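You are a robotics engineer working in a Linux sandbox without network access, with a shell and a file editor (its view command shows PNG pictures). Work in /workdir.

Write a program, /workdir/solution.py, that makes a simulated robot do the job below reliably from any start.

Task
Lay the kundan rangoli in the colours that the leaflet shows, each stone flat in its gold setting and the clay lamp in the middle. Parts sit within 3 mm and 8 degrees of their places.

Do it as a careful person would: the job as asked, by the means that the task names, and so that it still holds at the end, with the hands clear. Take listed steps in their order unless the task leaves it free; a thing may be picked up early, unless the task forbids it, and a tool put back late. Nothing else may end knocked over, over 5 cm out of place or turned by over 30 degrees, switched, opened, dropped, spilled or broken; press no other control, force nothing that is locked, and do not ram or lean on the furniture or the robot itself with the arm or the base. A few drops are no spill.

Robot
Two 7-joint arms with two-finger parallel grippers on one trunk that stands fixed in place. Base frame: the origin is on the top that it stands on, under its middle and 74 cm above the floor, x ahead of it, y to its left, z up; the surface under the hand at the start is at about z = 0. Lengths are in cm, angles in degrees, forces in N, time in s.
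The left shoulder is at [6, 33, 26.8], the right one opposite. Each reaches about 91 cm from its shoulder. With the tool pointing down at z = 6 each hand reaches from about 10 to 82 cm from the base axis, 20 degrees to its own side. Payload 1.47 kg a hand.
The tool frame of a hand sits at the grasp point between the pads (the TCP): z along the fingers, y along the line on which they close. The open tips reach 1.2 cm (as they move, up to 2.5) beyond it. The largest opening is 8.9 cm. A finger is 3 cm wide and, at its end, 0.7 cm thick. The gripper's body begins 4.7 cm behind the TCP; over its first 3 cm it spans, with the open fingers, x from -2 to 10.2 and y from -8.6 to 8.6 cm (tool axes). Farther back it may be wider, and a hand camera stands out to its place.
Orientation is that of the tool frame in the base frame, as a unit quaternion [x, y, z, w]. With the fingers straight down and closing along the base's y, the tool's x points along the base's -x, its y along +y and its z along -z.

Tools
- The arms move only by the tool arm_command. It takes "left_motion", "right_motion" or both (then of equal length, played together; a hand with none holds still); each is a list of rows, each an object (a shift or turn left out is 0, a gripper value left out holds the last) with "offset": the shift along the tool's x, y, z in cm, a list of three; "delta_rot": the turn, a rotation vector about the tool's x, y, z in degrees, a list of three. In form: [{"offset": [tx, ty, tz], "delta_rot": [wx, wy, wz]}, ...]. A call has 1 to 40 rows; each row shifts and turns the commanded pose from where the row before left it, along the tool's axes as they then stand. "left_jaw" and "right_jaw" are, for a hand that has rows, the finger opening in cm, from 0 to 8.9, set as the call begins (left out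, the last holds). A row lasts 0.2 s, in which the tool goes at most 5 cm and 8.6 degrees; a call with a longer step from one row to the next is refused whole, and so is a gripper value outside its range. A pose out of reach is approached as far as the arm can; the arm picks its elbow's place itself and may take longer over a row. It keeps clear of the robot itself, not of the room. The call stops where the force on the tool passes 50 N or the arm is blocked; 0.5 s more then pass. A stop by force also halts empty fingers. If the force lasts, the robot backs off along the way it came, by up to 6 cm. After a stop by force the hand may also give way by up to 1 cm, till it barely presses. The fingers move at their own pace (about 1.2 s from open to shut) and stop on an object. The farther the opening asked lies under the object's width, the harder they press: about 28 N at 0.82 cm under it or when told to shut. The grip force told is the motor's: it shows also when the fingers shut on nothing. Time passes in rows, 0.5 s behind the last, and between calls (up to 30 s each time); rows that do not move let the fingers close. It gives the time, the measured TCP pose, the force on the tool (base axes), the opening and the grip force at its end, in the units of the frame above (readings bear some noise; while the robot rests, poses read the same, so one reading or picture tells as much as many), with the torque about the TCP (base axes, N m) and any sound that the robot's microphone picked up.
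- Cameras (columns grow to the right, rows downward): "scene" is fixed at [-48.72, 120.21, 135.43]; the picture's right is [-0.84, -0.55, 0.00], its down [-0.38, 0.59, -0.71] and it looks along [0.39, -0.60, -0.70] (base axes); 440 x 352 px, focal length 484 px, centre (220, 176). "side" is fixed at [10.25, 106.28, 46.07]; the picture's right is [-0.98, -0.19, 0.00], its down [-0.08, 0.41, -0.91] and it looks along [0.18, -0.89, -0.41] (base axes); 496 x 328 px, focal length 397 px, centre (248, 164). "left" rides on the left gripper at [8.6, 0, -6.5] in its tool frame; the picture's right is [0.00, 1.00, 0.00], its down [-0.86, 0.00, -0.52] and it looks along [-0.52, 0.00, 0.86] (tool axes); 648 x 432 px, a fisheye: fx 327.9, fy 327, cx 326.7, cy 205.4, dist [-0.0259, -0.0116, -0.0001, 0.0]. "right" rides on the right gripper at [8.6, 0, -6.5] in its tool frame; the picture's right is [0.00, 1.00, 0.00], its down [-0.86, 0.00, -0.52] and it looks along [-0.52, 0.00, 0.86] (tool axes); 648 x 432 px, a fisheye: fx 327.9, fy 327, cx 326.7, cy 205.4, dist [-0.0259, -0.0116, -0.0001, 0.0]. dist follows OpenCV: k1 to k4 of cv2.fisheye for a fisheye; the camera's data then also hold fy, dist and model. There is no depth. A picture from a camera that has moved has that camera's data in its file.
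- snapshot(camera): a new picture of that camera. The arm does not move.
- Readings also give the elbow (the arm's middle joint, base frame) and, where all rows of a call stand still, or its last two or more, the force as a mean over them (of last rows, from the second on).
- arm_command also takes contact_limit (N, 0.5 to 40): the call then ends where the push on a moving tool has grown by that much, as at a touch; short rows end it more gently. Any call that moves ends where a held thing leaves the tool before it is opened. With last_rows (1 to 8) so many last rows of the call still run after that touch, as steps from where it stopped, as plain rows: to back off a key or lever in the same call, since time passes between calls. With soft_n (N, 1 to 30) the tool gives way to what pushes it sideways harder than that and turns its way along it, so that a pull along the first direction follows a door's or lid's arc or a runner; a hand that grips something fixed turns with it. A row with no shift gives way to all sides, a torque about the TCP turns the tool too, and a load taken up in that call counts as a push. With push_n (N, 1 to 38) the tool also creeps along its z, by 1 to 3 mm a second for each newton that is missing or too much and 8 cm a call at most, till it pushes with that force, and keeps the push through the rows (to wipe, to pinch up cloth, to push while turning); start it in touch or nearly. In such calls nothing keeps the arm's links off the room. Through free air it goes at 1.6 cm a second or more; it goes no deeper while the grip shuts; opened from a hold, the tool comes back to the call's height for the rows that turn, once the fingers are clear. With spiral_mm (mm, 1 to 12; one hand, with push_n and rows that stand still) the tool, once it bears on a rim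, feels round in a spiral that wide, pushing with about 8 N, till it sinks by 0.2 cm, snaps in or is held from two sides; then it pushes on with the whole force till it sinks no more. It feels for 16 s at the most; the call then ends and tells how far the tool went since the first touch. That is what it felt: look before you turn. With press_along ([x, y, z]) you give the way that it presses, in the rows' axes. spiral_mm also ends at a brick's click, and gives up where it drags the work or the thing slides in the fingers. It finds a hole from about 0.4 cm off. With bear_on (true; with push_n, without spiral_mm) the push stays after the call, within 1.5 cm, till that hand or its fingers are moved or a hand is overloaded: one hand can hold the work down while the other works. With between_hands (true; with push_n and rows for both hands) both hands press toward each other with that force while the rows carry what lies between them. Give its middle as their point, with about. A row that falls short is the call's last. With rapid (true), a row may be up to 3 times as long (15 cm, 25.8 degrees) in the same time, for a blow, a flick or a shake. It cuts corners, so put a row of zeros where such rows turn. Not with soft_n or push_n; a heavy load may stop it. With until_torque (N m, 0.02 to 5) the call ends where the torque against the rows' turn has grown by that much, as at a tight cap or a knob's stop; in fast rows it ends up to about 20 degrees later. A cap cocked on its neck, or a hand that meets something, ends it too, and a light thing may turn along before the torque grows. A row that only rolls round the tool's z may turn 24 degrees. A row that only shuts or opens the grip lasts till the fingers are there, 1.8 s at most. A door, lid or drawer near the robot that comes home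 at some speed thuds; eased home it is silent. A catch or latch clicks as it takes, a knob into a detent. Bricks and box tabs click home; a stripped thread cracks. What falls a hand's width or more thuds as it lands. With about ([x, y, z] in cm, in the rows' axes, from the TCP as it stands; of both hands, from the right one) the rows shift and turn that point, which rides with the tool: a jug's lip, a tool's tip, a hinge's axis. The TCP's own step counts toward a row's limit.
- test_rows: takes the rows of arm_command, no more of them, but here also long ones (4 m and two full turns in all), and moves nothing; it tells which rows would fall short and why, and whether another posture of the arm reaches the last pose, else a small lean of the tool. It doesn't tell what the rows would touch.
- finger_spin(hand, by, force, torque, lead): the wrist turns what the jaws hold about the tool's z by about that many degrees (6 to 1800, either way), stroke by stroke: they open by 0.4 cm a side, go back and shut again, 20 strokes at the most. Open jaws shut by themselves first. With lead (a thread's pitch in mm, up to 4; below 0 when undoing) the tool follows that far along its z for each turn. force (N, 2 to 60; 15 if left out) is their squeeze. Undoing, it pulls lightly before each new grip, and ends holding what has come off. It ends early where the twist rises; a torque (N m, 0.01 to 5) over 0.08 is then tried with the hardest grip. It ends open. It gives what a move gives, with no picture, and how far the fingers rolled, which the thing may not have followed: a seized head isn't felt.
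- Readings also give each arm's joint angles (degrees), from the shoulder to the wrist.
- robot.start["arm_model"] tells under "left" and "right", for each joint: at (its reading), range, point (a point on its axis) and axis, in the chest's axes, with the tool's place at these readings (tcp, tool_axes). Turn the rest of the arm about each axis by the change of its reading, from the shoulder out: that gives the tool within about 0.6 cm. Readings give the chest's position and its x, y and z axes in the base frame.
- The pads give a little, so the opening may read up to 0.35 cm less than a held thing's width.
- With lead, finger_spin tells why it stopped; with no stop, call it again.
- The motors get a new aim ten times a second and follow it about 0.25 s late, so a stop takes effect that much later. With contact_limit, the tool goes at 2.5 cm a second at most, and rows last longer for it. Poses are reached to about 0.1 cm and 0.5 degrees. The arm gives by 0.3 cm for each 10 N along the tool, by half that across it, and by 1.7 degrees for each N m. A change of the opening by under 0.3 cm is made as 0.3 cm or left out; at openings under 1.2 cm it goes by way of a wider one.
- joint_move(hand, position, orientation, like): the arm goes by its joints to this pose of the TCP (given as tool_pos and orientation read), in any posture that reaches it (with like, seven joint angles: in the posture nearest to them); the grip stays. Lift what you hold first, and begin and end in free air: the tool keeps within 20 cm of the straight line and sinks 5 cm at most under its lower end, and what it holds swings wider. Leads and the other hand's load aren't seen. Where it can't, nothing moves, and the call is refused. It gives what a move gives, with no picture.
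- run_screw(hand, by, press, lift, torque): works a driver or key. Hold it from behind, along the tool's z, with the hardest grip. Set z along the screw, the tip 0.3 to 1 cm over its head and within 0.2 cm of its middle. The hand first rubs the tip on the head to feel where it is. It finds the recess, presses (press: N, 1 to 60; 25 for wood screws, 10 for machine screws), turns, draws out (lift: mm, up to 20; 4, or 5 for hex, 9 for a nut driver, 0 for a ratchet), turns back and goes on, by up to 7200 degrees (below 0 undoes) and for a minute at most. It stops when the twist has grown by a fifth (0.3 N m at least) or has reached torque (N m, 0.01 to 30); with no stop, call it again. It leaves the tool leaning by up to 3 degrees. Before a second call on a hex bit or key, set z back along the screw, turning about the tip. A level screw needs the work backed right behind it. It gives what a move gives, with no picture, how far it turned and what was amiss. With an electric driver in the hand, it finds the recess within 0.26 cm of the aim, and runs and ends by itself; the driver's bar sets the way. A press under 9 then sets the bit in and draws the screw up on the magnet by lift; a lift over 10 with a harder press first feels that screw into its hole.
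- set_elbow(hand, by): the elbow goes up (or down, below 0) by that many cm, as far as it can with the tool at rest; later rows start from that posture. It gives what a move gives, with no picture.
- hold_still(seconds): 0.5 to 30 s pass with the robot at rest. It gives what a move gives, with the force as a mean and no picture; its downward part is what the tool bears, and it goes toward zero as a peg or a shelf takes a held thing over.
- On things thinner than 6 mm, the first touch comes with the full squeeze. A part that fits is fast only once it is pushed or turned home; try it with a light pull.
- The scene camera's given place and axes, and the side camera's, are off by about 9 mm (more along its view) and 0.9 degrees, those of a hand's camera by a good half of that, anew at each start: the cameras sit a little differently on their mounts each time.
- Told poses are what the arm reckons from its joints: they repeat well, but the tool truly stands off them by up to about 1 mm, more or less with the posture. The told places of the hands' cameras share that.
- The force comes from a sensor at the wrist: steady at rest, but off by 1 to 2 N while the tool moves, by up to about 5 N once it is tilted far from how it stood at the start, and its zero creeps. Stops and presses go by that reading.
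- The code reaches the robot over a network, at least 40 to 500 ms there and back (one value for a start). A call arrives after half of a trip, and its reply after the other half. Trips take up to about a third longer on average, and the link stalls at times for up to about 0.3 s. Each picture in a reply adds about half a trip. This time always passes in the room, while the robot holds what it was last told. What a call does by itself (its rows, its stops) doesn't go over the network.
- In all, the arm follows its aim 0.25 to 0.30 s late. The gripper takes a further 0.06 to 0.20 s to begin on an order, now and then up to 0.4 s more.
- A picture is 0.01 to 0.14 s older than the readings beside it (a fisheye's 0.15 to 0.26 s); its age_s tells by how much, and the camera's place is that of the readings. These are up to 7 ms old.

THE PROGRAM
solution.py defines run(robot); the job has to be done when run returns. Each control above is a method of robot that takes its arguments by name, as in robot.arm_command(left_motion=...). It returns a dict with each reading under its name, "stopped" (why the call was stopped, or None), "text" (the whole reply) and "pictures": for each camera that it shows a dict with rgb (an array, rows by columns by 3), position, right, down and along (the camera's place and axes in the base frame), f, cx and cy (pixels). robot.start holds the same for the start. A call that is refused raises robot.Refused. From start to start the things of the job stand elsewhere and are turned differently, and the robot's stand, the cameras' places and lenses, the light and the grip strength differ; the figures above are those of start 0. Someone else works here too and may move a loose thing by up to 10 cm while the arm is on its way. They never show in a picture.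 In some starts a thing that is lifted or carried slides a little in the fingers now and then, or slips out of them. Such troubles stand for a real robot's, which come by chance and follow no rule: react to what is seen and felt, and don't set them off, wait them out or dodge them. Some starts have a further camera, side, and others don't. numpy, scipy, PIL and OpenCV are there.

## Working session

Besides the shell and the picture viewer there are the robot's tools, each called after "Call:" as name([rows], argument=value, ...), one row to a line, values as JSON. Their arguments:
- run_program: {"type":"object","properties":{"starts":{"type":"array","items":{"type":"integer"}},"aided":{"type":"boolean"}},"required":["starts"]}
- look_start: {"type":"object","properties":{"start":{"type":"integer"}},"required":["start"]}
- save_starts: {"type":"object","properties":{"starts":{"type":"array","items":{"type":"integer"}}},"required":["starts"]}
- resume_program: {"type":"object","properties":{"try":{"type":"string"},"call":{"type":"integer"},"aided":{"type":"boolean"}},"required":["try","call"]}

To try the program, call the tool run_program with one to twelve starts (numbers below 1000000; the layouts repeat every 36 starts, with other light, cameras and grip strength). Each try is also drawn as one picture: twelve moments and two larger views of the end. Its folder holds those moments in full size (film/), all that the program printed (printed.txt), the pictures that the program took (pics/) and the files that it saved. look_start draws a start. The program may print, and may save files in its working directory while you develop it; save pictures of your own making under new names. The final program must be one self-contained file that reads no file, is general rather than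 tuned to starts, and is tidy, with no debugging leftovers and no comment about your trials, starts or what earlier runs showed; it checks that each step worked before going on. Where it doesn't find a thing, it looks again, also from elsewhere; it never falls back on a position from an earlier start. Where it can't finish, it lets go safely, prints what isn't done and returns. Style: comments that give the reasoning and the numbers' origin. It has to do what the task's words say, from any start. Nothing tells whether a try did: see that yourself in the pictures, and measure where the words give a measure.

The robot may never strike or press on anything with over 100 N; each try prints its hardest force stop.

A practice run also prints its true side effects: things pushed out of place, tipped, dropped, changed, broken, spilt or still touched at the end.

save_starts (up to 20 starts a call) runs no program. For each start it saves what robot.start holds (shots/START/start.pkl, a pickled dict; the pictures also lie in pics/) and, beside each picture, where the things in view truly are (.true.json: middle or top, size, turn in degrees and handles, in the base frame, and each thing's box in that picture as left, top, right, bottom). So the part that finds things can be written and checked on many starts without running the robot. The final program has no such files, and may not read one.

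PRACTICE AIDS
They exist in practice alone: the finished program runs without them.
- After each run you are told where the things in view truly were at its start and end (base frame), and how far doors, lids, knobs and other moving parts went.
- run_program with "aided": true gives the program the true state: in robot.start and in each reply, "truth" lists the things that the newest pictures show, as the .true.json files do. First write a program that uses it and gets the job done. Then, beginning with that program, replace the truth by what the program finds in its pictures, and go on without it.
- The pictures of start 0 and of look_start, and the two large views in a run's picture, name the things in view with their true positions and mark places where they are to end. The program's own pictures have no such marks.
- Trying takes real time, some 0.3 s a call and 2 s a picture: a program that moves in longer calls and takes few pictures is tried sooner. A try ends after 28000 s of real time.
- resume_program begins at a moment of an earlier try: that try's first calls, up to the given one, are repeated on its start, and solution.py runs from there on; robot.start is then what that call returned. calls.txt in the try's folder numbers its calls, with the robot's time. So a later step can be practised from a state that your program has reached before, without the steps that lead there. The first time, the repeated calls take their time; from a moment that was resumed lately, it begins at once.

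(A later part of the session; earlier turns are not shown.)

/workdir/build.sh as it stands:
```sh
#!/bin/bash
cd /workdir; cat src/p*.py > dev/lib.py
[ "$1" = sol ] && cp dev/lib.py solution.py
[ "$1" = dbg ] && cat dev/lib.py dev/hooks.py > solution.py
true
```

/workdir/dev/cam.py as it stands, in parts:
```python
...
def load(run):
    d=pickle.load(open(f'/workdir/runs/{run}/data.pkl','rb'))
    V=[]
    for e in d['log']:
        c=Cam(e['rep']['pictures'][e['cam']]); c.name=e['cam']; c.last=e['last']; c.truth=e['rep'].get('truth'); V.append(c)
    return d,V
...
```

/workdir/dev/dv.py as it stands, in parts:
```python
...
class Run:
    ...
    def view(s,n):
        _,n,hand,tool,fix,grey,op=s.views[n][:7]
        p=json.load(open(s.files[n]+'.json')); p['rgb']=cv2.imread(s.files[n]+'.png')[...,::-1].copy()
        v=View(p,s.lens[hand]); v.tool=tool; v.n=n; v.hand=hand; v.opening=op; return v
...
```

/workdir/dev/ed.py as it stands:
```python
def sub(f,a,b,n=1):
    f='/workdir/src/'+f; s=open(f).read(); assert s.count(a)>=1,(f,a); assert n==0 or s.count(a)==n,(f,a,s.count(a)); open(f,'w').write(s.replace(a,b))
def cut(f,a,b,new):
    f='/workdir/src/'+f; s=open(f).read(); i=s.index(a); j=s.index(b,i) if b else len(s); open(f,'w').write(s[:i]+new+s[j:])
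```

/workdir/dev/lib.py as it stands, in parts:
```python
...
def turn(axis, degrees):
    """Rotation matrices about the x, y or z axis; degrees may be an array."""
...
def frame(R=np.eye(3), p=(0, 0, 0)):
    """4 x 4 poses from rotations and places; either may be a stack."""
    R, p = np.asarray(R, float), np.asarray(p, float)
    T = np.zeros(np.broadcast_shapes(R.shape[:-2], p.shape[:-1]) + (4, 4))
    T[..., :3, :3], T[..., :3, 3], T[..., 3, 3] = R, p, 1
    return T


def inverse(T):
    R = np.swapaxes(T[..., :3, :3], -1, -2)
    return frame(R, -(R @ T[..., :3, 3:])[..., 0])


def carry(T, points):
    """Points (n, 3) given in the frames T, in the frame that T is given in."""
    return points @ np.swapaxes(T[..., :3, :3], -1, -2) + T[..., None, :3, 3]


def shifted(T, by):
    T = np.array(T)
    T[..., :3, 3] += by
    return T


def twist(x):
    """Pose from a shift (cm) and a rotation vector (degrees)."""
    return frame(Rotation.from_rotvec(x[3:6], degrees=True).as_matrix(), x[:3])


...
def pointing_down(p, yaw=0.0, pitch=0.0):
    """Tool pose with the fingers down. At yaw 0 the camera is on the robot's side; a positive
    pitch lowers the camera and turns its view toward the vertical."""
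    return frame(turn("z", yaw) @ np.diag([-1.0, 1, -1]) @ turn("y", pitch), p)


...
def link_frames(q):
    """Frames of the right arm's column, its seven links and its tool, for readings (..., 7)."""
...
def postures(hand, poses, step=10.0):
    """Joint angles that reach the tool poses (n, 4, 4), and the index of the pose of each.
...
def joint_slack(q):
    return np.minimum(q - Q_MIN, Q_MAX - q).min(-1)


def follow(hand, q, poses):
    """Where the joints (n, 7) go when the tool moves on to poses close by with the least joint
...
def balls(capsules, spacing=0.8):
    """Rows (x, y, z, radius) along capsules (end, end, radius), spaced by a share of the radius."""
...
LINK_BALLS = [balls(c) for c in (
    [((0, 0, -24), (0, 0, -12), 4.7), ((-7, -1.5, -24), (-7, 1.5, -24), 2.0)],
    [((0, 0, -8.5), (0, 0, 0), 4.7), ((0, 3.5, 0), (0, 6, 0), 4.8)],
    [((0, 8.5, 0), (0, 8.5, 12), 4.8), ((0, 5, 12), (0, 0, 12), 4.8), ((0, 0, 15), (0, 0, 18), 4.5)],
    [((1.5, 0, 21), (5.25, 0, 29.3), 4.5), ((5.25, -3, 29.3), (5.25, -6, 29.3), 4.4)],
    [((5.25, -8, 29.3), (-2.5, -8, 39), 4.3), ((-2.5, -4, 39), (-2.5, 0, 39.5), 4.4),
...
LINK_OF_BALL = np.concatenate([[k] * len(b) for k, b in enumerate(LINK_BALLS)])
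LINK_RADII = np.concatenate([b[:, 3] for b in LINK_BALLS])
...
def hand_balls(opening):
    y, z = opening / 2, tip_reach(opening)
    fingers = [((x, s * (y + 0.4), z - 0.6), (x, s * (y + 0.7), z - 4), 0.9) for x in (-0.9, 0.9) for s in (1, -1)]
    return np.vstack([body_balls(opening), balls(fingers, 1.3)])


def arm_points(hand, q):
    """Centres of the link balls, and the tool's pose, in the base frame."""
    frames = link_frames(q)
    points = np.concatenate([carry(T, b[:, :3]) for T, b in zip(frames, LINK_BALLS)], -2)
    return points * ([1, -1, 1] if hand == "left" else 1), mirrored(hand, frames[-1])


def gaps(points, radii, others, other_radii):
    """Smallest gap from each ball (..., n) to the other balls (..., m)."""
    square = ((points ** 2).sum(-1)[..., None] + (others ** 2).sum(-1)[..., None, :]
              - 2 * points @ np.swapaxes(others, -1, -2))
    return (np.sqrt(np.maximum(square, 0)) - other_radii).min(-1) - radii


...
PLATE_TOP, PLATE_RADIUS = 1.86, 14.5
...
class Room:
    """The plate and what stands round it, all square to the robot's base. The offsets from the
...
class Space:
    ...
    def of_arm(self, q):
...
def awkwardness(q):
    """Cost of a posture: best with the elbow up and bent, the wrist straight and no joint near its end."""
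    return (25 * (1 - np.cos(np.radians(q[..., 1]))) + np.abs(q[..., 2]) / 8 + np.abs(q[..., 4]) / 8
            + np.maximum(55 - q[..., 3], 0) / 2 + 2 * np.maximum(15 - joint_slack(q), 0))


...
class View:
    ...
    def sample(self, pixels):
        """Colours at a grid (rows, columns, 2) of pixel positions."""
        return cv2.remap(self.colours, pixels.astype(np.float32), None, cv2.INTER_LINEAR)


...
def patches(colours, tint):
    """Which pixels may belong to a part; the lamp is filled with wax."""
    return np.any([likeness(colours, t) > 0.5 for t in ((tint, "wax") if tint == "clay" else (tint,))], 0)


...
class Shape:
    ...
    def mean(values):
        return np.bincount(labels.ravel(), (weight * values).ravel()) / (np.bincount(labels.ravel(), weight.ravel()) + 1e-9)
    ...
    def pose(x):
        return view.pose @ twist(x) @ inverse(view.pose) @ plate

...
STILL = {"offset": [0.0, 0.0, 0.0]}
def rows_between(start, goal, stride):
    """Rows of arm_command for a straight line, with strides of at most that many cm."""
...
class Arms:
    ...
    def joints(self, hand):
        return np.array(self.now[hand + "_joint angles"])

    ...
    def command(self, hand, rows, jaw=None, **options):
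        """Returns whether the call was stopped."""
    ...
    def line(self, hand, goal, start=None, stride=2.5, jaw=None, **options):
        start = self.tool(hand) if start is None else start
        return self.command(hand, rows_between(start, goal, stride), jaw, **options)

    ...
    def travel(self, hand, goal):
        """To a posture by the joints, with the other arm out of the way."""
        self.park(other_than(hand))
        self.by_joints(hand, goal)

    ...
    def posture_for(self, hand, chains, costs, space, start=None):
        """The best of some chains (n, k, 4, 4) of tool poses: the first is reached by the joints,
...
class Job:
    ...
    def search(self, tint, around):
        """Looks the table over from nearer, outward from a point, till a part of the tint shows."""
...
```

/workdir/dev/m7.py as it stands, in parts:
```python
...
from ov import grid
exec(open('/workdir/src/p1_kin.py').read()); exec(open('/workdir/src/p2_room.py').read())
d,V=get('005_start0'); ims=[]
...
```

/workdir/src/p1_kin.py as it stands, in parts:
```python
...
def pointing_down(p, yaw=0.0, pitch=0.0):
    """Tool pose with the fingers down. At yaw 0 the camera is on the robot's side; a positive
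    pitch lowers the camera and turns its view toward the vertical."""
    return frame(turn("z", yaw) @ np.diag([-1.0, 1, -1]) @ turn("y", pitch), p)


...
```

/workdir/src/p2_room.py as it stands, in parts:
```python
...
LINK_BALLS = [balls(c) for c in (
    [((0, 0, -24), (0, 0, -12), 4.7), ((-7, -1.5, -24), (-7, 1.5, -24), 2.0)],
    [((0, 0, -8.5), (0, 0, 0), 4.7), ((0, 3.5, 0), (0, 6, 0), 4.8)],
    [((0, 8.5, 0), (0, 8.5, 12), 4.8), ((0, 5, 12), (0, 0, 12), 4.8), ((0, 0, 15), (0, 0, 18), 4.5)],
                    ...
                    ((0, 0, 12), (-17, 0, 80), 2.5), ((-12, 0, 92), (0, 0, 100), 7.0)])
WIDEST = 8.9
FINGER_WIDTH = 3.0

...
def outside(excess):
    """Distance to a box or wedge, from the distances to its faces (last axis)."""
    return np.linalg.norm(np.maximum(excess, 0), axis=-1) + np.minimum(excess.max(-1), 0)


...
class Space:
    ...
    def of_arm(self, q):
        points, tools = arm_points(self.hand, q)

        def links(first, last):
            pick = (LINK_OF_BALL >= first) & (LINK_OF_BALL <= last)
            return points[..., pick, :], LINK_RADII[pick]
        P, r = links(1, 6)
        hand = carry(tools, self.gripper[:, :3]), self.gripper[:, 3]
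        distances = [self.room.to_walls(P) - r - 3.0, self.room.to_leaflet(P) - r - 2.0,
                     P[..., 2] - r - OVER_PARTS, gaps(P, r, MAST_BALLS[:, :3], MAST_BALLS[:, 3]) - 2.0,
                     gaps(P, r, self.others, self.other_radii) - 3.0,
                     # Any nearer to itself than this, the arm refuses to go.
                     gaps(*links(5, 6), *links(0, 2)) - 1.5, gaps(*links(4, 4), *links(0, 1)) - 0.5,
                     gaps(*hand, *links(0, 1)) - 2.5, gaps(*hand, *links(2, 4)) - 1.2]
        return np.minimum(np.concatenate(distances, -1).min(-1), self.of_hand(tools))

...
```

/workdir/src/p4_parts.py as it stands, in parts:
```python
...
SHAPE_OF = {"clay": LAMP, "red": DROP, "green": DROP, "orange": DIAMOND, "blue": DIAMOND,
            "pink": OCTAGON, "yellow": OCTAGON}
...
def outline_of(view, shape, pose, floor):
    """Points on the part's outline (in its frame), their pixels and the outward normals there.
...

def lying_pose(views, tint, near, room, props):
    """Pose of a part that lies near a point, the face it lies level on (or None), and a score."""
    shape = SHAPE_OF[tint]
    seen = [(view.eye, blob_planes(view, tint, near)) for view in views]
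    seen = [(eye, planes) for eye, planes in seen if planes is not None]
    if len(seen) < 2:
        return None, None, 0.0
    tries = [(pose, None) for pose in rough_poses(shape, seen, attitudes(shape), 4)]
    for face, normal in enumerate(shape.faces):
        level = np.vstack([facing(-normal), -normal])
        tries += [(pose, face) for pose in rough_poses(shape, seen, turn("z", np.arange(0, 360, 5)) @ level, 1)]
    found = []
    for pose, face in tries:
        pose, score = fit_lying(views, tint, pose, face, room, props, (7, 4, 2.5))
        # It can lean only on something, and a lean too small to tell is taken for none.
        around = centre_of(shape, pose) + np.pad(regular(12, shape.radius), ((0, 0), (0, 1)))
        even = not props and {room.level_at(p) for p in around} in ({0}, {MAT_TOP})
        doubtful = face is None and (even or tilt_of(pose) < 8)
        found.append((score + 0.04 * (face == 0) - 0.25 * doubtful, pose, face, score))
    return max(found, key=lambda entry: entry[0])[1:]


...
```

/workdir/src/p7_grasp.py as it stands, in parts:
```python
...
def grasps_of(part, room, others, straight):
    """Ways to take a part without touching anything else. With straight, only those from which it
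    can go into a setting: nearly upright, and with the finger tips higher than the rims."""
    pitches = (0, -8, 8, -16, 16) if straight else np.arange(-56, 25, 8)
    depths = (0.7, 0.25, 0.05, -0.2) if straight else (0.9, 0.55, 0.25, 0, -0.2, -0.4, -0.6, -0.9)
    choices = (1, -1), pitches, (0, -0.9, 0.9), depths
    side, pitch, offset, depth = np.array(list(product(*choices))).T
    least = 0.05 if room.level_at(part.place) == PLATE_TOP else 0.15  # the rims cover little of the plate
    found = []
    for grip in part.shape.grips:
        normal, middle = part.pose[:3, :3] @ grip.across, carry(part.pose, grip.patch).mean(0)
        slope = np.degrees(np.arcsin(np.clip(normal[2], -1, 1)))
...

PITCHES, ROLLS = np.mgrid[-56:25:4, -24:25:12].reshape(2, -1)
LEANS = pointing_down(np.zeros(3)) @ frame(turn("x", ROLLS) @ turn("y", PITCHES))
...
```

```bash
cd /workdir && ls runs/011_start29; sed -n '160,162p' runs/011_start29/calls.txt | cut -c1-600; cd dev && cat > t3.py <<'E'
from dv import *
R=Run('011_start29'); room=R.room
def pairs(hand,q,op):
    pts,tool=arm_points(hand,q); hb=hand_balls(op); H=carry(tool,hb[:,:3]),hb[:,3]
    L=[(pts[LINK_OF_BALL==k],LINK_RADII[LINK_OF_BALL==k]) for k in range(7)]+[H]
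    return {(i,j):round(float(gaps(*L[i],*L[j]).min()),1) for i in range(8) for j in range(i+3,8) if gaps(*L[i],*L[j]).min()<6}
for e in R.log:
    if e[0]=='move' and e[1] in (159,412,413,423,424,466,467,477,478,503,504,515,516):
        q=e[5]; n=[k for k in sorted(R.views) if k>e[1]][:2]
        if n[1]-e[1]!=3: continue
        t=R.views[n[1]][3]; q2,miss=follow('left',q,t)
        print(e[1],q.round(),pairs('left',q,4.4),'\n   ',q2.round(),t[:3,3],pairs('left',q2,4.4))
        g=shifted(t,[-0.9,0,3.4-t[2,3]]); q3,_=follow('left',q2,g); print('   goal',q3.round(),pairs('left',q3,4.4))
E
python3 t3.py
```

```text
calls.txt
film
film.png
log.pkl
log.txt
pics
printed.txt
solution.py
160 344.8 s snapshot
161 346.2 s arm_command
162 346.4 s snapshot
159 [  60.  -30.  -63.  160.  150.  -56. -152.] {(0, 7): 3.8, (1, 7): 3.8} 
    [  61.  -28.  -66.  160.  149.  -54. -152.] [16.   38.69  9.29] {(0, 7): 3.7, (1, 7): 3.7}
   goal [  86.  -19.  -94.  163.  147.  -38. -153.] {(0, 7): 2.9, (1, 7): 3.9}
412 [  59.  -30.  -62.  160.  150.  -56. -152.] {(0, 7): 3.7, (1, 7): 3.7} 
    [  60.  -29.  -64.  160.  150.  -55. -152.] [16.01 38.56  9.76] {(0, 7): 3.7, (1, 7): 3.7}
   goal [  85.  -19.  -94.  163.  147.  -38. -153.] {(0, 7): 2.9, (1, 7): 3.8}
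423 [  59.  -30.  -63.  160.  150.  -56. -151.] {(0, 7): 3.8, (1, 7): 3.7} 
    [  61.  -28.  -66.  161.  149.  -53. -152.] [15.86 38.63  9.  ] {(0, 7): 3.6, (1, 7): 3.5}
   goal [  85.  -19.  -93.  163.  147.  -38. -152.] {(0, 7): 2.8, (1, 7): 3.7}
466 [  60.  -30.  -63.  160.  150.  -56. -152.] {(0, 7): 3.8, (1, 7): 3.8} 
    [  61.  -28.  -66.  161.  149.  -53. -152.] [15.84 38.66  9.05] {(0, 7): 3.6, (1, 7): 3.5}
   goal [  85.  -19.  -93.  163.  147.  -38. -152.] {(0, 7): 2.7, (1, 7): 3.7}
477 [  59.  -30.  -63.  160.  150.  -56. -152.] {(0, 7): 3.9, (1, 7): 3.8} 
    [  61.  -28.  -66.  161.  149.  -53. -152.] [15.82 38.65  8.91] {(0, 7): 3.6, (1, 7): 3.4}
   goal [  85.  -18.  -93.  163.  147.  -37. -153.] {(0, 7): 2.7, (1, 7): 3.6}
503 [  60.  -30.  -64.  160.  150.  -56. -152.] {(0, 7): 3.9, (1, 7): 3.9} 
    [  61.  -28.  -66.  161.  149.  -53. -152.] [15.83 38.68  9.08] {(0, 7): 3.6, (1, 7): 3.5}
   goal [  84.  -19.  -93.  163.  147.  -38. -153.] {(0, 7): 2.7, (1, 7): 3.7}
515 [  59.  -30.  -63.  160.  150.  -56. -152.] {(0, 7): 3.9, (1, 7): 3.8} 
    [  61.  -28.  -66.  161.  149.  -53. -152.] [15.77 38.66  8.87] {(0, 7): 3.6, (1, 7): 3.4}
   goal [  84.  -19.  -92.  163.  147.  -37. -153.] {(0, 7): 2.7, (1, 7): 3.6}
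```

```bash
cd /workdir && ./build.sh && cat dev/lib.py > solution.py && cat >> solution.py <<'E'

def run(robot):
    import pickle
    arms = Arms(robot); out = []
    arms.room = Room(frame(p=[34.5, -3, PLATE_TOP]))
    arms.line("left", pointing_down([28, arms.tool("left")[1, 3], 34], 0, 15))
    rng = np.random.default_rng(1)
    col = np.array([6, 33.0, 0])
    for k in range(26):
        for _ in range(30):
            a = rng.uniform(-70, 70); d = turn('z', a)[:, 0]
            T = pointing_down(col + 21 * d + [0, 0, 13], rng.uniform(0, 360), rng.uniform(-25, 35))
            space = arms.space('left', 4.4)
            best = arms.posture_for('left', T[None, None], np.zeros(1), space)
            if best: break
        q = best[2]
        if k % 3 == 2:
            qs, _ = postures('left', T[None], 8); qs = qs[(space.of_arm(qs) > 0.5) & (joint_slack(qs) > 10) & (qs[:, 5] < -20)]
            if len(qs): q = qs[np.argmin(awkwardness(qs))]
        try:
            arms.travel('left', q)
            if k == 0: arms.command('left', [STILL] * 6, 4.4)
        except Setback as s:
            print(k, s); continue
        T = arms.tool('left'); q = arms.joints('left')
        for dz in (-10, -4, 4):
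            for turnby in (0, 1):
                A = shifted(T, [0, 0, dz])
                if turnby: A[:3, :3] = turn('z', rng.uniform(-40, 40)) @ A[:3, :3] @ turn('y', rng.uniform(-15, 15))
                B = shifted(A, -d * 14)
                rows = rows_between(T, A, 2.0); n0 = len(rows); rows += rows_between(A, B, 0.3)
                rep = robot.test_rows(left_motion=rows)
                out.append((q, T, A, B, n0, len(rows), rep['text']))
                if len(out) < 3: print(rep['text'][:700])
    pickle.dump(out, open('probe.pkl', 'wb'))
E
```

```text
(no output)
```

Call:
run_program(starts=[29], aided=true)

```text
start 29: the program ran to its end; ended at 157 s after 204 calls; force stops 0; side effects: none; picture: runs/012_start29/film.png
truly, at the start (base frame, cm): drop stone middle [26.9, -26.5, 1.9], turned -142.0 degrees; drop stone middle [15.0, 38.6, 1.0], turned 3.0 degrees; drop stone middle [40.6, -49.9, 1.0], turned 92.0 degrees; drop stone middle [42.5, 46.4, 1.0], turned 89.0 degrees; drop stone middle [39.7, 34.1, 1.9], turned 91.0 degrees; drop stone middle [14.6, 9.7, 1.0], turned 155.0 degrees; diamond stone middle [25.2, -38.6, 1.9], turned -178.0 degrees; diamond stone middle [42.4, -38.3, 1.9], turned -62.0 degrees; diamond stone middle [49.4, -36.3, 1.9], turned 6.0 degrees; diamond stone middle [49.9, 36.1, 1.9], turned 95.0 degrees; diamond stone middle [47.3, 21.6, 1.9], turned -24.0 degrees; diamond stone middle [31.7, -33.5, 1.9], turned -55.0 degrees; octagon stone middle [45.1, -30.3, 1.9], turned 81.0 degrees; octagon stone middle [15.2, -44.3, 1.0], turned -148.0 degrees; octagon stone middle [25.1, 24.6, 1.9], turned 5.0 degrees; octagon stone middle [10.6, 21.6, 1.0], turned -92.0 degrees
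truly, at the end (base frame, cm): drop stone middle [26.9, -26.5, 1.9], turned -142.0 degrees; drop stone middle [15.0, 38.6, 1.0], turned 3.0 degrees; drop stone middle [40.6, -49.9, 1.0], turned 92.0 degrees; drop stone middle [42.5, 46.4, 1.0], turned 89.0 degrees; drop stone middle [39.7, 34.1, 1.9], turned 91.0 degrees; drop stone middle [14.6, 9.7, 1.0], turned 155.0 degrees; diamond stone middle [25.2, -38.6, 1.9], turned -178.0 degrees; diamond stone middle [42.4, -38.3, 1.9], turned -62.0 degrees; diamond stone middle [49.4, -36.3, 1.9], turned 6.0 degrees; diamond stone middle [49.9, 36.1, 1.9], turned 95.0 degrees; diamond stone middle [47.3, 21.6, 1.9], turned -24.0 degrees; diamond stone middle [31.7, -33.5, 1.9], turned -55.0 degrees; octagon stone middle [45.1, -30.3, 1.9], turned 81.0 degrees; octagon stone middle [25.1, 24.6, 1.9], turned 5.0 degrees; octagon stone middle [10.6, 21.6, 1.0], turned -92.0 degrees; octagon stone middle [45.0, 33.1, 1.9], turned -84.0 degrees
left hand would fall short: row 9, 10, 11, 12, 13, 14, 15, 16, 17, 18, 19, 20, 21, 22, 23, 24, 25, 26, 27, 28, 29, 30, 31, 32, 33, 34, 35, 36, 37, 38 (row 9: the arm would meet the robot's body; short by 0.4 cm and 0.0 degrees; no clear posture reaches the last pose from here)
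left hand would fall short: row 5, 6, 7, 8, 9, 10, 11, 12, 13, 14, 15, 16, 17, 18, 19, 20, 21, 22, 23, 24, 25, 26, 27, 28, 29, 30, 31, 32, 33, 34, 35, 36, 37, 38 (row 5: the arm would meet the robot's body; short by 0.6 cm and 2.0 degrees; no clear posture reaches the last pose from here)
```

```bash
cd /workdir/dev && cat > t4.py <<'E'
from dv import *
import re
D=pickle.load(open('/workdir/runs/012_start29/probe.pkl','rb'))
res=[]
for q,T,A,B,n0,n,text in D:
    m=re.search(r'\(row (\d+): ([^;]*)',text)
    if not m: print('??',text[:80]); continue
    k=int(m.group(1)); why=m.group(2)
    rows=rows_between(T,A,2.0)+rows_between(A,B,0.3); P=T.copy(); qq=q.copy(); path=[]
    for r in rows[:k]:
        P=P@twist(r['offset']+r['delta_rot']); qq,_=follow('left',qq,P); path.append((qq.copy(),P.copy()))
    if k<=n0: continue
    res.append((why,path[-2],path[-1]))
    q1,P=path[-1]
    pts,tool=arm_points('left',q1); hb=hand_balls(4.4); H=carry(tool,hb[:,:3]),hb[:,3]
    L=[(pts[LINK_OF_BALL==j],LINK_RADII[LINK_OF_BALL==j]) for j in range(7)]+[H]
    g={(i,j):gaps(*L[j],*L[i]) for i in range(8) for j in range(i+3,8)}
    order=sorted(g,key=lambda ij:g[ij].min())[:3]
    c=inverse(P)@[6,33,P[2,3]+8,1]
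    print(why[15:],q1.round(),'z %.0f'%P[2,3],'dir %4.0f'%np.degrees(np.arctan2(c[1],c[0])),*['%d%d:%.1f'%(*ij,g[ij].min()) for ij in order],hb[np.minimum(g[0,7],g[1,7]).argmin()].round(0)[:3])
pickle.dump(res,open('/workdir/tmp/selfc.pkl','wb'))
E
python3 t4.py | sed 's/  */ /g' | sort -t'r' -k3 | awk 'NR%1==0' | head -130
```

```text
ts end (1 is at the shoulder) [ -2. -84. 25. 189. 19. 74. 71.] z 9 dir -103 15:-0.1 16:0.2 26:0.8 [ 0. -6. -5.]
eet the robot's body [ 69. -90. 1. 177. -2. 93. 79.] z 17 dir -103 17:0.4 07:3.6 25:5.4 [ 0. -6. -5.]
ts end (1 is at the shoulder) [ 69. -83. -0. 189. -3. 74. 80.] z 9 dir -104 16:0.8 15:1.4 25:1.6 [ 0. -6. -5.]
eet the robot's body [ 67. -41. -0. 188. -5. 32. 81.] z 3 dir -104 16:0.9 15:1.7 25:1.8 [ 0. -6. -5.]
eet the robot's body [ 60. -28. -29. 166. 156. -42. -69.] z 9 dir -108 07:1.8 17:2.8 16:4.5 [ 0. -6. -5.]
eet the robot's body [ 70. -10. -44. 166. 156. -23. -71.] z 3 dir -108 07:3.1 17:4.4 16:5.8 [ 0. -6. -5.]
eet the robot's body [ 58. -43. -22. 161. 161. -62. -70.] z 17 dir -108 17:0.6 07:3.7 16:5.3 [ 0. -6. -5.]
eet the robot's body [ 47. 23. -100. 145. -170. -71. -30.] z 17 dir -11 17:1.2 07:3.8 27:6.6 [ 9. 0. -8.]
eet the robot's body [ 73. -31. -40. 165. 154. -43. -71.] z 9 dir -110 07:2.1 17:3.1 16:5.0 [ 0. -6. -5.]
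eet the robot's body [ 80. -11. -54. 165. 161. -24. -86.] z 3 dir -110 07:2.9 17:4.6 16:5.9 [ 0. -6. -5.]
eet the robot's body [ 70. -46. -29. 160. 159. -63. -70.] z 17 dir -111 17:0.9 07:3.9 16:5.8 [ 0. -6. -5.]
eet the robot's body [-33. -42. -1. 188. 5. 35. 60.] z 3 dir -114 16:1.1 15:1.2 25:1.8 [ 0. -6. -5.]
eet the robot's body [ 57. -45. -26. 161. 162. -63. -78.] z 17 dir -114 17:0.7 07:3.4 16:5.3 [ 0. -6. -5.]
eet the robot's body [ 81. -98. 8. 179. -5. 95. 71.] z 17 dir -116 17:1.4 07:4.2 16:4.3 [ 0. -6. -5.]
eet the robot's body [ 35. -28. -13. 170. 153. -41. -64.] z 9 dir -116 17:1.7 07:1.8 16:2.9 [ 0. -4. -16.]
eet the robot's body [ 80. -12. -53. 166. 159. -24. -91.] z 3 dir -120 07:3.2 17:4.6 16:5.6 [ 0. -6. -5.]
eet the robot's body [-37. -84. -7. 175. 1. 94. 55.] z 17 dir -123 17:1.2 07:3.0 27:4.4 [ 0. -6. -5.]
eet the robot's body [ 29. -17. -32. 174. 145. -25. -64.] z 3 dir -124 07:2.2 17:2.2 16:2.8 [ 0. -6. -5.]
eet the robot's body [ 34. -34. -22. 171. 153. -43. -75.] z 9 dir -124 17:1.7 07:1.8 16:2.4 [ 0. -4. -16.]
eet the robot's body [ 33. -44. -19. 162. 158. -62. -81.] z 17 dir -124 17:2.2 07:4.6 16:5.0 [ 0. -6. -5.]
eet the robot's body [ 39. -16. -27. 173. 146. -24. -65.] z 3 dir -124 17:2.5 07:2.6 16:3.0 [ 0. -4. -16.]
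eet the robot's body [ 17. -35. -36. 169. 156. -45. -96.] z 9 dir -133 07:1.8 17:2.3 16:2.9 [ 0. -6. -5.]
eet the robot's body [ 68. -37. -5. 188. -17. 25. 55.] z 3 dir -138 16:0.7 25:1.7 15:2.4 [ 0. -4. -16.]
eet the robot's body [ -7. -56. -31. 163. 143. -61. 45.] z 17 dir -14 17:0.3 07:3.5 16:6.5 [ 9. 0. -8.]
eet the robot's body [ 38. -19. -32. 174. 148. -24. -89.] z 3 dir -142 07:2.4 16:2.5 17:2.7 [ -4. 0. -12.]
eet the robot's body [ 81. -40. -40. 170. 149. -48. -98.] z 9 dir -149 17:1.9 07:2.5 16:3.2 [-4. 0. -9.]
eet the robot's body [ 9. -36. 26. 175. 160. -21. -110.] z 9 dir -155 16:0.8 25:2.2 26:2.6 [ 0. 0. -15.]
eet the robot's body [ 24. -43. -38. 158. 160. -65. -116.] z 17 dir -155 17:2.8 07:4.1 16:6.9 [-4. 0. -9.]
eet the robot's body [ 24. -17. -39. 171. 152. -24. -113.] z 3 dir -156 07:2.3 17:2.9 16:3.5 [ -4. 0. -12.]
eet the robot's body [ 24. -37. -34. 170. 151. -45. -108.] z 9 dir -156 17:1.9 07:2.5 16:3.1 [ -4. 0. -12.]
eet the robot's body [ 24. -47. -28. 161. 156. -64. -110.] z 17 dir -156 17:2.3 07:5.4 16:5.6 [ -4. 0. -10.]
eet the robot's body [ 3. -19. 19. 175. 151. -5. -125.] z 3 dir -177 16:1.5 25:2.4 15:2.8 [ -4. 0. -12.]
eet the robot's body [ 24. -38. -6. 173. 156. -28. -137.] z 9 dir -177 16:1.9 17:3.4 07:4.1 [ -4. 0. -12.]
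eet the robot's body [ 28. -52. -8. 165. 161. -49. -143.] z 17 dir -177 17:2.0 16:3.6 07:6.8 [ -4. 0. -12.]
eet the robot's body [-21. -28. -26. 181. 116. -15. 68.] z 3 dir -20 15:-0.3 07:1.3 16:1.8 [ 9. 0. -8.]
ts end (1 is at the shoulder) [ 64. -34. 8. 184. 3. 37. 159.] z 3 dir -21 07:2.5 16:3.1 25:3.2 [ 9. 0. -8.]
eet the robot's body [ 37. 22. -80. 152. -167. -53. -35.] z 9 dir -21 17:-0.1 07:1.8 27:9.5 [ 9. 0. -8.]
eet the robot's body [ 64. -67. 5. 171. 2. 83. 157.] z 17 dir -21 17:0.9 27:6.4 07:6.6 [ 9. 0. -8.]
eet the robot's body [ 65. -59. 7. 182. 3. 64. 158.] z 9 dir -21 17:1.3 07:1.8 25:3.9 [ 9. 0. -8.]
eet the robot's body [ -29. -27. 3. 167. -154. -30. -65.] z 9 dir -23 07:2.2 17:3.2 16:4.2 [ 9. 0. -8.]
eet the robot's body [ -11. -12. -24. 172. -136. -12. -95.] z 3 dir -23 07:3.0 16:4.3 25:6.9 [ 9. 0. -8.]
eet the robot's body [ -32. -41. 6. 161. -160. -50. -56.] z 17 dir -23 17:1.0 07:3.7 27:4.2 [ 9. 0. -8.]
eet the robot's body [ 26. 19. -73. 156. -160. -34. -47.] z 3 dir -26 07:1.0 17:2.5 16:8.6 [ 9. 0. -8.]
eet the robot's body [ -32. -23. 16. 163. -162. -35. -55.] z 9 dir -27 07:1.8 17:2.1 27:3.7 [ 9. 0. -8.]
eet the robot's body [ -18. -31. 9. 176. -133. -36. -106.] z 9 dir -28 27:0.1 26:0.4 16:0.5 [ 0. -4. -16.]
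ts end (1 is at the shoulder) [ 69. -35. 11. 183. -0. 46. 155.] z 3 dir -32 07:2.0 16:2.9 25:3.2 [ 9. 0. -8.]
eet the robot's body [ -30. -42. 3. 162. -163. -52. -63.] z 17 dir -32 17:0.9 27:2.8 07:3.8 [ 9. 0. -8.]
ts end (1 is at the shoulder) [ 69. -68. 4. 185. 1. 68. 146.] z 9 dir -36 17:2.3 16:2.7 07:2.8 [ 9. 0. -8.]
eet the robot's body [ 11. 27. -70. 153. -148. -42. -44.] z 3 dir -4 07:0.9 17:2.2 16:10.8 [ 9. 0. -8.]
eet the robot's body [ 40. 20. -97. 153. -160. -51. -32.] z 9 dir -4 17:-0.0 07:1.3 16:9.9 [ 9. 0. -8.]
eet the robot's body [ 56. 29. -119. 147. -162. -68. -36.] z 17 dir -4 17:1.2 07:7.5 27:8.0 [ 9. 0. -8.]
eet the robot's body [ -1. -30. 17. 169. -164. -40. -74.] z 9 dir -46 17:-0.2 27:0.1 16:1.1 [ 0. -4. -16.]
eet the robot's body [ 72. -89. 2. 176. -2. 96. 134.] z 17 dir -49 17:1.6 07:2.7 27:3.4 [ 0. -6. -5.]
eet the robot's body [ -2. -43. 9. 162. -165. -59. -79.] z 17 dir -50 17:-0.4 27:-0.1 16:3.5 [ 0. -5. -8.]
eet the robot's body [ -22. -14. 12. 176. -139. -23. -132.] z 3 dir -54 16:-0.2 26:-0.1 17:1.8 [ 0. -4. -16.]
eet the robot's body [ -6. -13. 0. 173. -150. -21. -112.] z 3 dir -54 16:1.8 17:2.2 26:2.8 [ 0. -4. -16.]
eet the robot's body [ -4. -31. 3. 172. -162. -39. -94.] z 9 dir -54 17:-0.3 27:0.8 16:1.0 [ 0. -4. -16.]
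eet the robot's body [ -3. -43. 4. 163. -165. -59. -86.] z 17 dir -54 17:-0.5 27:-0.0 16:3.3 [ 0. -5. -8.]
eet the robot's body [ -18. -32. 14. 173. -151. -42. -112.] z 9 dir -55 17:-1.6 27:-1.2 16:-0.3 [ 0. -4. -16.]
eet the robot's body [ -17. -45. 12. 164. -157. -62. -103.] z 17 dir -55 27:-2.2 17:-2.1 16:2.1 [ 0. -5. -8.]
eet the robot's body [-16. -38. 27. 186. 44. 32. 93.] z 3 dir -59 15:-1.0 16:0.4 25:1.3 [ 0. -6. -5.]
eet the robot's body [-30. -87. 17. 189. 12. 81. 114.] z 9 dir -62 15:0.5 16:0.5 25:1.3 [ 0. -6. -5.]
eet the robot's body [ -17. -40. 6. 164. -157. -62. -119.] z 17 dir -70 17:-1.7 27:-1.0 16:2.7 [ 0. -5. -8.]
ts end (1 is at the shoulder) [ 69. -86. 9. 189. 4. 79. 108.] z 9 dir -74 16:0.5 15:0.9 07:1.4 [ 0. -6. -5.]
eet the robot's body [ 30. -32. -12. 159. 162. -62. -40.] z 17 dir -77 17:0.4 07:3.5 16:6.2 [ 0. -6. -5.]
eet the robot's body [ 56. -47. -28. 160. 164. -59. -48.] z 17 dir -77 17:0.7 07:3.8 16:5.4 [ 0. -6. -5.]
eet the robot's body [ 32. -15. -17. 162. 158. -42. -36.] z 9 dir -78 07:2.1 17:3.2 16:6.1 [ 0. -6. -5.]
eet the robot's body [ 38. 1. -23. 162. 157. -27. -34.] z 3 dir -78 07:3.0 17:5.4 16:7.0 [ 0. -6. -5.]
eet the robot's body [ 30. -33. -12. 160. 161. -63. -40.] z 17 dir -80 17:0.2 07:3.3 16:5.9 [ 0. -6. -5.]
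eet the robot's body [ 4. -1. 34. 159. -188. -23. -67.] z 3 dir -81 07:5.0 26:6.1 16:6.3 [ 0. -6. -5.]
eet the robot's body [-15. -39. 21. 186. 37. 34. 73.] z 3 dir -81 15:-0.6 16:0.6 25:1.8 [ 0. -6. -5.]
ts end (1 is at the shoulder) [-19. -81. 16. 188. 24. 74. 79.] z 9 dir -82 15:-0.2 16:0.6 25:1.6 [ 0. -6. -5.]
eet the robot's body [-24. -87. 8. 176. 15. 92. 79.] z 17 dir -83 17:0.9 27:3.1 07:3.9 [ 0. -6. -5.]
eet the robot's body [ 45. 6. -17. 162. 148. -29. -23.] z 3 dir -85 07:3.1 17:5.5 16:7.2 [ 0. -6. -5.]
eet the robot's body [ 31. -34. -12. 160. 160. -62. -48.] z 17 dir -87 17:0.5 07:3.5 16:5.9 [ 0. -6. -5.]
eet the robot's body [ 54. -27. -33. 164. 160. -40. -63.] z 9 dir -92 07:1.8 17:2.8 16:5.2 [ 0. -6. -5.]
eet the robot's body [ 24. -27. -34. 164. 161. -40. -67.] z 9 dir -94 07:1.8 17:2.9 16:5.3 [ 0. -6. -5.]
eet the robot's body [-37. -41. -2. 188. 13. 34. 72.] z 3 dir -94 15:0.7 16:1.1 25:1.9 [ 0. -6. -5.]
eet the robot's body [-27. -82. 2. 176. 14. 92. 68.] z 17 dir -94 17:0.9 07:3.8 27:4.0 [ 0. -6. -5.]
ts end (1 is at the shoulder) [-43. -81. -2. 189. 7. 75. 76.] z 9 dir -95 15:0.9 16:1.0 25:1.7 [ 0. -6. -5.]
eet the robot's body [-42. -84. -3. 176. 5. 89. 78.] z 17 dir -95 17:1.0 07:4.0 27:5.3 [ 0. -6. -5.]
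eet the robot's body [ 77. -3. -31. 166. 147. -25. -37.] z 3 dir -96 07:3.0 17:4.4 16:6.2 [ 0. -6. -5.]
eet the robot's body [ 30. -49. -32. 162. 153. -67. 160.] z 17 dir 107 17:0.6 07:3.7 16:5.7 [ 0. 6. -5.]
eet the robot's body [ 1. -3. -15. 173. -138. -25. 21.] z 3 dir 107 17:2.2 07:2.3 16:3.8 [ 0. 4. -16.]
eet the robot's body [ 25. -38. -42. 168. 147. -45. 156.] z 9 dir 108 07:1.9 17:2.8 16:4.6 [ 0. 6. -5.]
eet the robot's body [ 93. -30. -59. 173. 153. -21. 133.] z 3 dir 113 17:1.3 07:1.9 16:2.6 [ 0. 4. -16.]
eet the robot's body [-107. -26. -3. 174. -151. -41. 53.] z 9 dir 118 17:-0.3 16:0.9 27:0.9 [ 0. 4. -16.]
eet the robot's body [-102. -43. 4. 165. -160. -61. 74.] z 17 dir 118 17:-1.8 27:-1.1 16:2.5 [ 0. 5. -8.]
eet the robot's body [143. -0. -59. 164. 161. -28. 160.] z 3 dir 120 07:1.4 17:4.3 16:5.2 [ 0. 6. -5.]
eet the robot's body [ 23. -30. -1. 173. -156. -39. 71.] z 9 dir 123 17:-0.3 27:0.7 16:0.9 [ 0. 4. -16.]
eet the robot's body [ 24. -45. 1. 165. -161. -60. 82.] z 17 dir 123 17:-1.4 27:-0.8 16:2.5 [ 0. 5. -8.]
eet the robot's body [ 21. -11. -9. 177. -141. -22. 42.] z 3 dir 124 16:1.1 17:1.3 07:2.0 [ 0. 4. -16.]
eet the robot's body [ -1. -44. -4. 166. -160. -59. 80.] z 17 dir 124 17:-1.0 27:-0.6 16:2.4 [ 0. 5. -8.]
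eet the robot's body [ -1. -28. -9. 174. -154. -38. 65.] z 9 dir 125 17:-0.0 16:1.1 27:1.3 [ 0. 4. -16.]
eet the robot's body [ -1. -9. -23. 179. -134. -22. 25.] z 3 dir 125 17:1.2 16:1.3 07:1.8 [ 0. 4. -16.]
eet the robot's body [ 89. -21. -39. 172. 160. -20. 151.] z 3 dir 128 17:2.1 16:2.3 07:2.8 [ 0. 4. -16.]
eet the robot's body [ 90. -39. -32. 170. 157. -40. 160.] z 9 dir 128 17:2.2 16:2.7 07:2.8 [ 0. 4. -16.]
eet the robot's body [ 90. -51. -25. 162. 162. -59. 161.] z 17 dir 128 17:2.4 16:4.5 07:4.7 [ 0. 6. -5.]
eet the robot's body [ 64. 6. -80. 162. 176. -28. 146.] z 3 dir 130 07:3.0 17:5.3 16:6.0 [ 0. 6. -5.]
eet the robot's body [ 41. -24. -44. 166. 152. -49. 183.] z 9 dir 131 07:1.9 17:2.8 16:4.7 [ 0. 6. -5.]
eet the robot's body [ 27. -44. 14. 162. -164. -61. 97.] z 17 dir 131 17:-1.3 27:-1.2 16:2.9 [ 0. 5. -8.]
eet the robot's body [ 33. -38. -31. 160. 157. -69. 180.] z 17 dir 131 17:1.5 07:2.1 16:6.0 [ 0. 6. -5.]
eet the robot's body [ 97. -41. -31. 171. 155. -42. 169.] z 9 dir 131 17:1.9 16:2.3 07:2.4 [ 0. 4. -16.]
eet the robot's body [ 81. -46. -37. 172. 157. -35. 157.] z 9 dir 131 17:2.2 16:2.3 07:4.4 [ 0. 4. -16.]
eet the robot's body [114. -27. -32. 168. 156. -46. 177.] z 9 dir 132 07:1.4 17:2.1 16:3.3 [ 0. 6. -5.]
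eet the robot's body [129. -10. -50. 168. 155. -28. 176.] z 3 dir 132 07:1.8 17:3.4 16:3.8 [ 0. 6. -5.]
eet the robot's body [111. -39. -26. 160. 160. -66. 174.] z 17 dir 132 17:1.8 07:2.6 16:5.7 [ 0. 6. -5.]
eet the robot's body [ 26. -18. 14. 175. -156. -22. 89.] z 3 dir 135 16:-0.3 26:0.3 17:1.4 [ 0. 4. -16.]
eet the robot's body [ -3. -50. 1. 168. -155. -57. 97.] z 17 dir 146 27:-0.7 17:-0.0 16:1.7 [ 0. 4. -9.]
eet the robot's body [ 34. -71. -22. 170. 154. -52. -168.] z 17 dir 147 17:1.8 16:2.0 07:6.0 [ 0. 0. -15.]
eet the robot's body [ 84. -49. -21. 162. 164. -55. 175.] z 17 dir 147 17:2.9 16:4.7 07:7.0 [ -4. 0. -12.]
eet the robot's body [ 2. -59. -23. 165. 156. -54. -170.] z 17 dir 149 17:2.6 16:3.8 07:7.1 [ -4. 0. -12.]
eet the robot's body [101. -43. -26. 159. 160. -61. 186.] z 17 dir 150 17:3.1 07:5.6 16:6.1 [ -4. 0. -10.]
eet the robot's body [ 32. 29. -62. 154. 204. -41. 137.] z 3 dir 162 07:2.3 17:5.2 16:8.8 [-1. 3. 2.]
eet the robot's body [ 20. -35. 24. 170. -154. -41. 125.] z 9 dir 168 27:-0.8 26:-0.4 16:-0.2 [ 0. 0. -15.]
eet the robot's body [ -12. -60. -4. 170. 160. -43. -149.] z 17 dir 178 16:2.2 17:2.3 07:6.4 [ -4. 0. -12.]
eet the robot's body [-13. -14. -30. 171. 135. -20. 87.] z 3 dir 20 07:1.6 16:5.1 17:5.5 [ 9. 0. -8.]
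eet the robot's body [-12. -30. -32. 167. 142. -39. 76.] z 9 dir 20 07:1.6 17:2.1 16:6.1 [ 9. 0. -8.]
eet the robot's body [-13. -46. -25. 161. 150. -60. 71.] z 17 dir 20 17:0.0 07:3.9 16:6.5 [ 9. 0. -8.]
eet the robot's body [ 31. -49. -6. 165. 5. 93. -163.] z 17 dir 26 17:-0.4 27:1.3 07:2.3 [ 9. 0. -8.]
ts end (1 is at the shoulder) [ -19. -72. 2. 190. -9. 53. -135.] z 9 dir 35 16:0.1 25:1.4 15:1.4 [ 9. 0. -8.]
ts end (1 is at the shoulder) [ -23. -85. -4. 189. -5. 75. -138.] z 9 dir 38 16:0.6 15:1.3 25:1.5 [ 9. 0. -8.]
eet the robot's body [ -24. -39. -5. 188. -8. 30. -137.] z 3 dir 38 16:1.2 25:1.9 15:2.1 [ 9. 0. -8.]
eet the robot's body [ -22. -90. -2. 177. -3. 92. -138.] z 17 dir 38 17:-1.0 27:-0.3 07:4.9 [ 9. 0. -8.]
eet the robot's body [-17. -34. -29. 169. 151. -43. 88.] z 9 dir 40 07:1.4 17:1.5 16:3.5 [ 9. 0. -8.]
eet the robot's body [-102. 2. 18. 163. -165. -29. 16.] z 3 dir 51 07:1.7 17:3.7 16:4.6 [ 0. 6. -5.]
eet the robot's body [ -21. -92. 2. 178. -2. 91. -126.] z 17 dir 51 17:0.6 27:0.8 07:5.0 [ 9. 0. -8.]
eet the robot's body [ 17. -30. -4. 173. 151. -40. 111.] z 9 dir 52 17:1.5 16:2.0 07:2.8 [ 0. 4. -16.]
eet the robot's body [ 17. -67. -10. 172. 9. 94. -137.] z 17 dir 58 27:-0.5 17:-0.2 07:2.5 [ 9. 0. -8.]
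eet the robot's body [ 17. -53. -8. 181. 12. 73. -143.] z 9 dir 59 07:2.1 27:3.0 17:3.4 [ 0. 6. -5.]
```

```bash
cd /workdir/dev && cat > t5.py <<'E'
from dv import *
import lib
res=[r for r in pickle.load(open('/workdir/tmp/selfc.pkl','rb')) if 'meet' in r[0] and joint_slack(r[2][0])>-3]
Q=np.array([r[2][0] for r in res]+[[61,-28,-66,160.3,149,-53.6,-152]])
def model(L0,L1,extra):
    LB=[balls(L0),balls(L1)]+LINK_BALLS[2:]
    fr=link_frames(Q); L=[(carry(T,b[:,:3]),b[:,3]) for T,b in zip(fr,LB)]
    hb=np.vstack([hand_balls(4.4)]+([balls(extra)] if extra else [])); 
    H=carry(fr[-1],hb[:,:3]*[1,-1,1]),hb[:,3]; L.append(H)
    g={(i,j):gaps(*L[j],*L[i]).min(-1) for i in range(3) for j in range(5,8)}
    K=list(g); G=np.array([g[k] for k in K]); 
    print('---')
    for i,k in enumerate(K):
        s=G.argmin(0)==i
        if s.any(): print(k,s.sum(),np.percentile(G[i,s],[0,25,50,75,90,100]))
    print('last',G[:,-1].min())
L0=[((0, 0, -24), (0, 0, -12), 4.7), ((-7, -1.5, -24), (-7, 1.5, -24), 2.0)]
L1=[((0, 0, -8.5), (0, 0, 0), 4.7), ((0, 3.5, 0), (0, 6, 0), 4.8)]
model(L0,L1,None)
L0b=L0+[((0,0,-25),(0,0,-25),6.3),((0,0,-20),(0,0,-20),5.8),((0,0,-16),(0,0,-16),5.2)]
L1b=L1+[((0,0,-8.5),(0,6,0),4.7)]
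model(L0b,L1b,None)
L1c=L1+[((0,0,-8.5),(0,-6,0),4.7)]
model(L0b,L1c,None)
model(L0b,L1,[((-4.2,0,-7),(-4.2,0,-14),3)])
model(L0b,L1b,[((-4.2,0,-7),(-4.2,0,-14),3)])
E
python3 t5.py
```

```text
---
(0, 7) 37 [0.87 1.72 1.92 2.4  3.   3.22]
(1, 5) 4 [-0.29  1.34  2.29  2.75  2.86  2.93]
(1, 6) 8 [-0.34  0.58  1.28  1.83  2.    2.18]
(1, 7) 68 [-1.75  0.02  0.93  1.81  2.27  3.87]
(2, 7) 6 [-2.24 -0.79 -0.65 -0.07  0.4   0.72]
last 3.872843540390404
---
(0, 7) 45 [0.34 1.2  1.75 1.94 2.1  2.9 ]
(1, 5) 1 [-0.29 -0.29 -0.29 -0.29 -0.29 -0.29]
(1, 6) 6 [-0.34  0.04  1.15  1.81  2.05  2.18]
(1, 7) 65 [-2.13 -0.08  0.68  1.54  2.17  2.87]
(2, 7) 6 [-2.24 -0.79 -0.65 -0.07  0.4   0.72]
last 2.89901856667171
---
(0, 7) 21 [0.34 1.   1.59 1.94 2.02 2.2 ]
(1, 5) 3 [-0.85  0.2   1.24  1.4   1.49  1.55]
(1, 6) 24 [-2.95 -1.15 -0.4   1.06  1.39  1.79]
(1, 7) 69 [-3.93 -1.46 -0.49  0.55  0.97  1.53]
(2, 7) 6 [-2.24 -0.79 -0.65 -0.07  0.4   0.72]
last 0.5480547149390753
---
(0, 7) 43 [0.34 1.08 1.74 1.9  2.08 2.2 ]
(1, 5) 1 [-0.29 -0.29 -0.29 -0.29 -0.29 -0.29]
(1, 6) 6 [-0.34  0.04  0.97  1.37  1.63  1.79]
(1, 7) 67 [-1.75 -0.    0.73  1.26  1.66  2.27]
(2, 7) 6 [-2.24 -0.79 -0.65 -0.07  0.4   0.72]
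last 2.2666566928633154
---
(0, 7) 43 [0.34 1.08 1.74 1.9  2.08 2.2 ]
(1, 5) 1 [-0.29 -0.29 -0.29 -0.29 -0.29 -0.29]
(1, 6) 4 [-0.34 -0.26  0.31  1.    1.28  1.46]
(1, 7) 70 [-2.13 -0.07  0.64  1.24  1.66  2.27]
(2, 7) 5 [-2.24 -0.75 -0.55  0.09  0.47  0.72]
last 2.2666566928633154
```

```bash
cd /workdir/dev && cat > e1.py <<'E'
from ed import *
sub('p1_kin.py','''a positive
    pitch lowers the camera and turns its view toward the vertical."""''','''a positive
    pitch raises the camera and turns its view toward the vertical."""''')
sub('p2_room.py','''    [((0, 0, -24), (0, 0, -12), 4.7), ((-7, -1.5, -24), (-7, 1.5, -24), 2.0)],
''','''    [((0, 0, -24), (0, 0, -12), 4.7), ((-7, -1.5, -24), (-7, 1.5, -24), 2.0), ((0, 0, -25), (0, 0, -25), 6.3),
     ((0, 0, -20), (0, 0, -20), 5.8), ((0, 0, -16), (0, 0, -16), 5.2)],
''')
sub('p2_room.py','''        hand = carry(tools, self.gripper[:, :3]), self.gripper[:, 3]
''','''        hull = np.vstack([self.gripper, BACK_OF_HAND])
        hand = carry(tools, hull[:, :3]), hull[:, 3]
''')
sub('p2_room.py','''                     # Any nearer to itself than this, the arm refuses to go.
                     gaps(*links(5, 6), *links(0, 2)) - 1.5, gaps(*links(4, 4), *links(0, 1)) - 0.5,
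                     gaps(*hand, *links(0, 1)) - 2.5, gaps(*hand, *links(2, 4)) - 1.2]''','''                     # Much nearer to itself than this, the arm refuses to go (by test_rows).
                     gaps(*links(5, 6), *links(0, 2)) - 2.2, gaps(*links(4, 4), *links(0, 1)) - 0.5,
                     gaps(*hand, *links(0, 1)) - 2.8, gaps(*hand, *links(2, 4)) - 1.2]''')
sub('p2_room.py','''WIDEST = 8.9
''','''# What the robot's own check adds to the gripper, opposite the camera.
BACK_OF_HAND = balls([((-4.2, 0, -7), (-4.2, 0, -14), 3.0)])
WIDEST = 8.9
''')
sub('p7_grasp.py','''np.arange(-56, 25, 8)''','''np.arange(-40, 57, 8)''')
sub('p7_grasp.py','''np.mgrid[-56:25:4, -24:25:12]''','''np.mgrid[-40:57:4, -24:25:12]''')
sub('p4_parts.py','''def lying_pose(''','''def agreement(view, tint, pose):
    """The share of a part's outline that has its tint (or a highlight) just inside, less the share
    that has it just outside."""
    _, pixels, normals = outline_of(view, SHAPE_OF[tint], pose, -np.inf)
    if len(pixels) < 10:
        return 0.0
    cm = normals * view.focal[0] / np.linalg.norm(pose[:3, 3] - view.eye)
    colours = view.sample(np.array([pixels - 0.45 * cm, pixels + 0.25 * cm]))
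    within, beyond = patches(colours, tint)
    return np.mean(within | (colours[0].min(-1) > 170)) - np.mean(beyond)


def lying_pose(''')
E
python3 e1.py; cd ..; ./build.sh; cd dev; cat > t6.py <<'E'
from dv import *
import re
rng=np.random.default_rng(0)
for name in sys.argv[1:]:
  R=Run(name); txt=open(R.dir+'/log.txt').read().splitlines()
  ly=[e for e in R.log if e[0]=='lying' and e[5][0] is not None]
  out=[]; tint=None
  for l in txt:
    m=re.search(r'== handle (\w+)',l)
    if m: tint=m.group(1)
    if 'refit' in l or 'not where it was meas' in l or 'no longer' in l:
        n=int(l[1:5]); es=[e for e in ly if e[1]<n and e[3]==tint]
        if n not in R.views or not es or n-es[-1][1]>9: continue
        v=R.view(n); T=es[-1][5][0]
        a=[agreement(v,tint,T)]
        for d in (0.3,0.5,0.8,1.5): a.append(max(agreement(v,tint,shifted(T,d*turn('z',k)[:,0])) for k in range(0,360,45)))
        out.append(a)
        if a[0]<0.75: print(n,tint,np.array(a))
  out=np.array(out); print(name,len(out)); print(np.percentile(out,[0,5,50,95,100],axis=0))
E
python3 t6.py 011_start29; ls ../runs
```

```text
117 red [0.57 0.6  0.58 0.28 0.22]
189 green [0.52 0.68 0.65 0.65 0.21]
208 green [0.69 0.71 0.67 0.5  0.24]
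338 green [0.51 0.56 0.61 0.42 0.29]
351 green [0.65 0.69 0.55 0.42 0.13]
364 green [0.7  0.69 0.66 0.42 0.34]
442 green [0.66 0.67 0.68 0.46 0.31]
612 green [0.73 0.8  0.8  0.58 0.35]
764 pink [0.33 0.44 0.47 0.4  0.25]
011_start29 113
[[0.33 0.44 0.47 0.28 0.13]
 [0.68 0.69 0.67 0.36 0.19]
 [0.96 0.95 0.84 0.58 0.28]
 [1.   1.   1.   0.86 0.51]
 [1.   1.   1.   1.   0.84]]
003_start7
004_start0
005_start0
006_start0
007_start0
008_start0
008_start7
009_start7
010_start29
011_start29
012_start29
```

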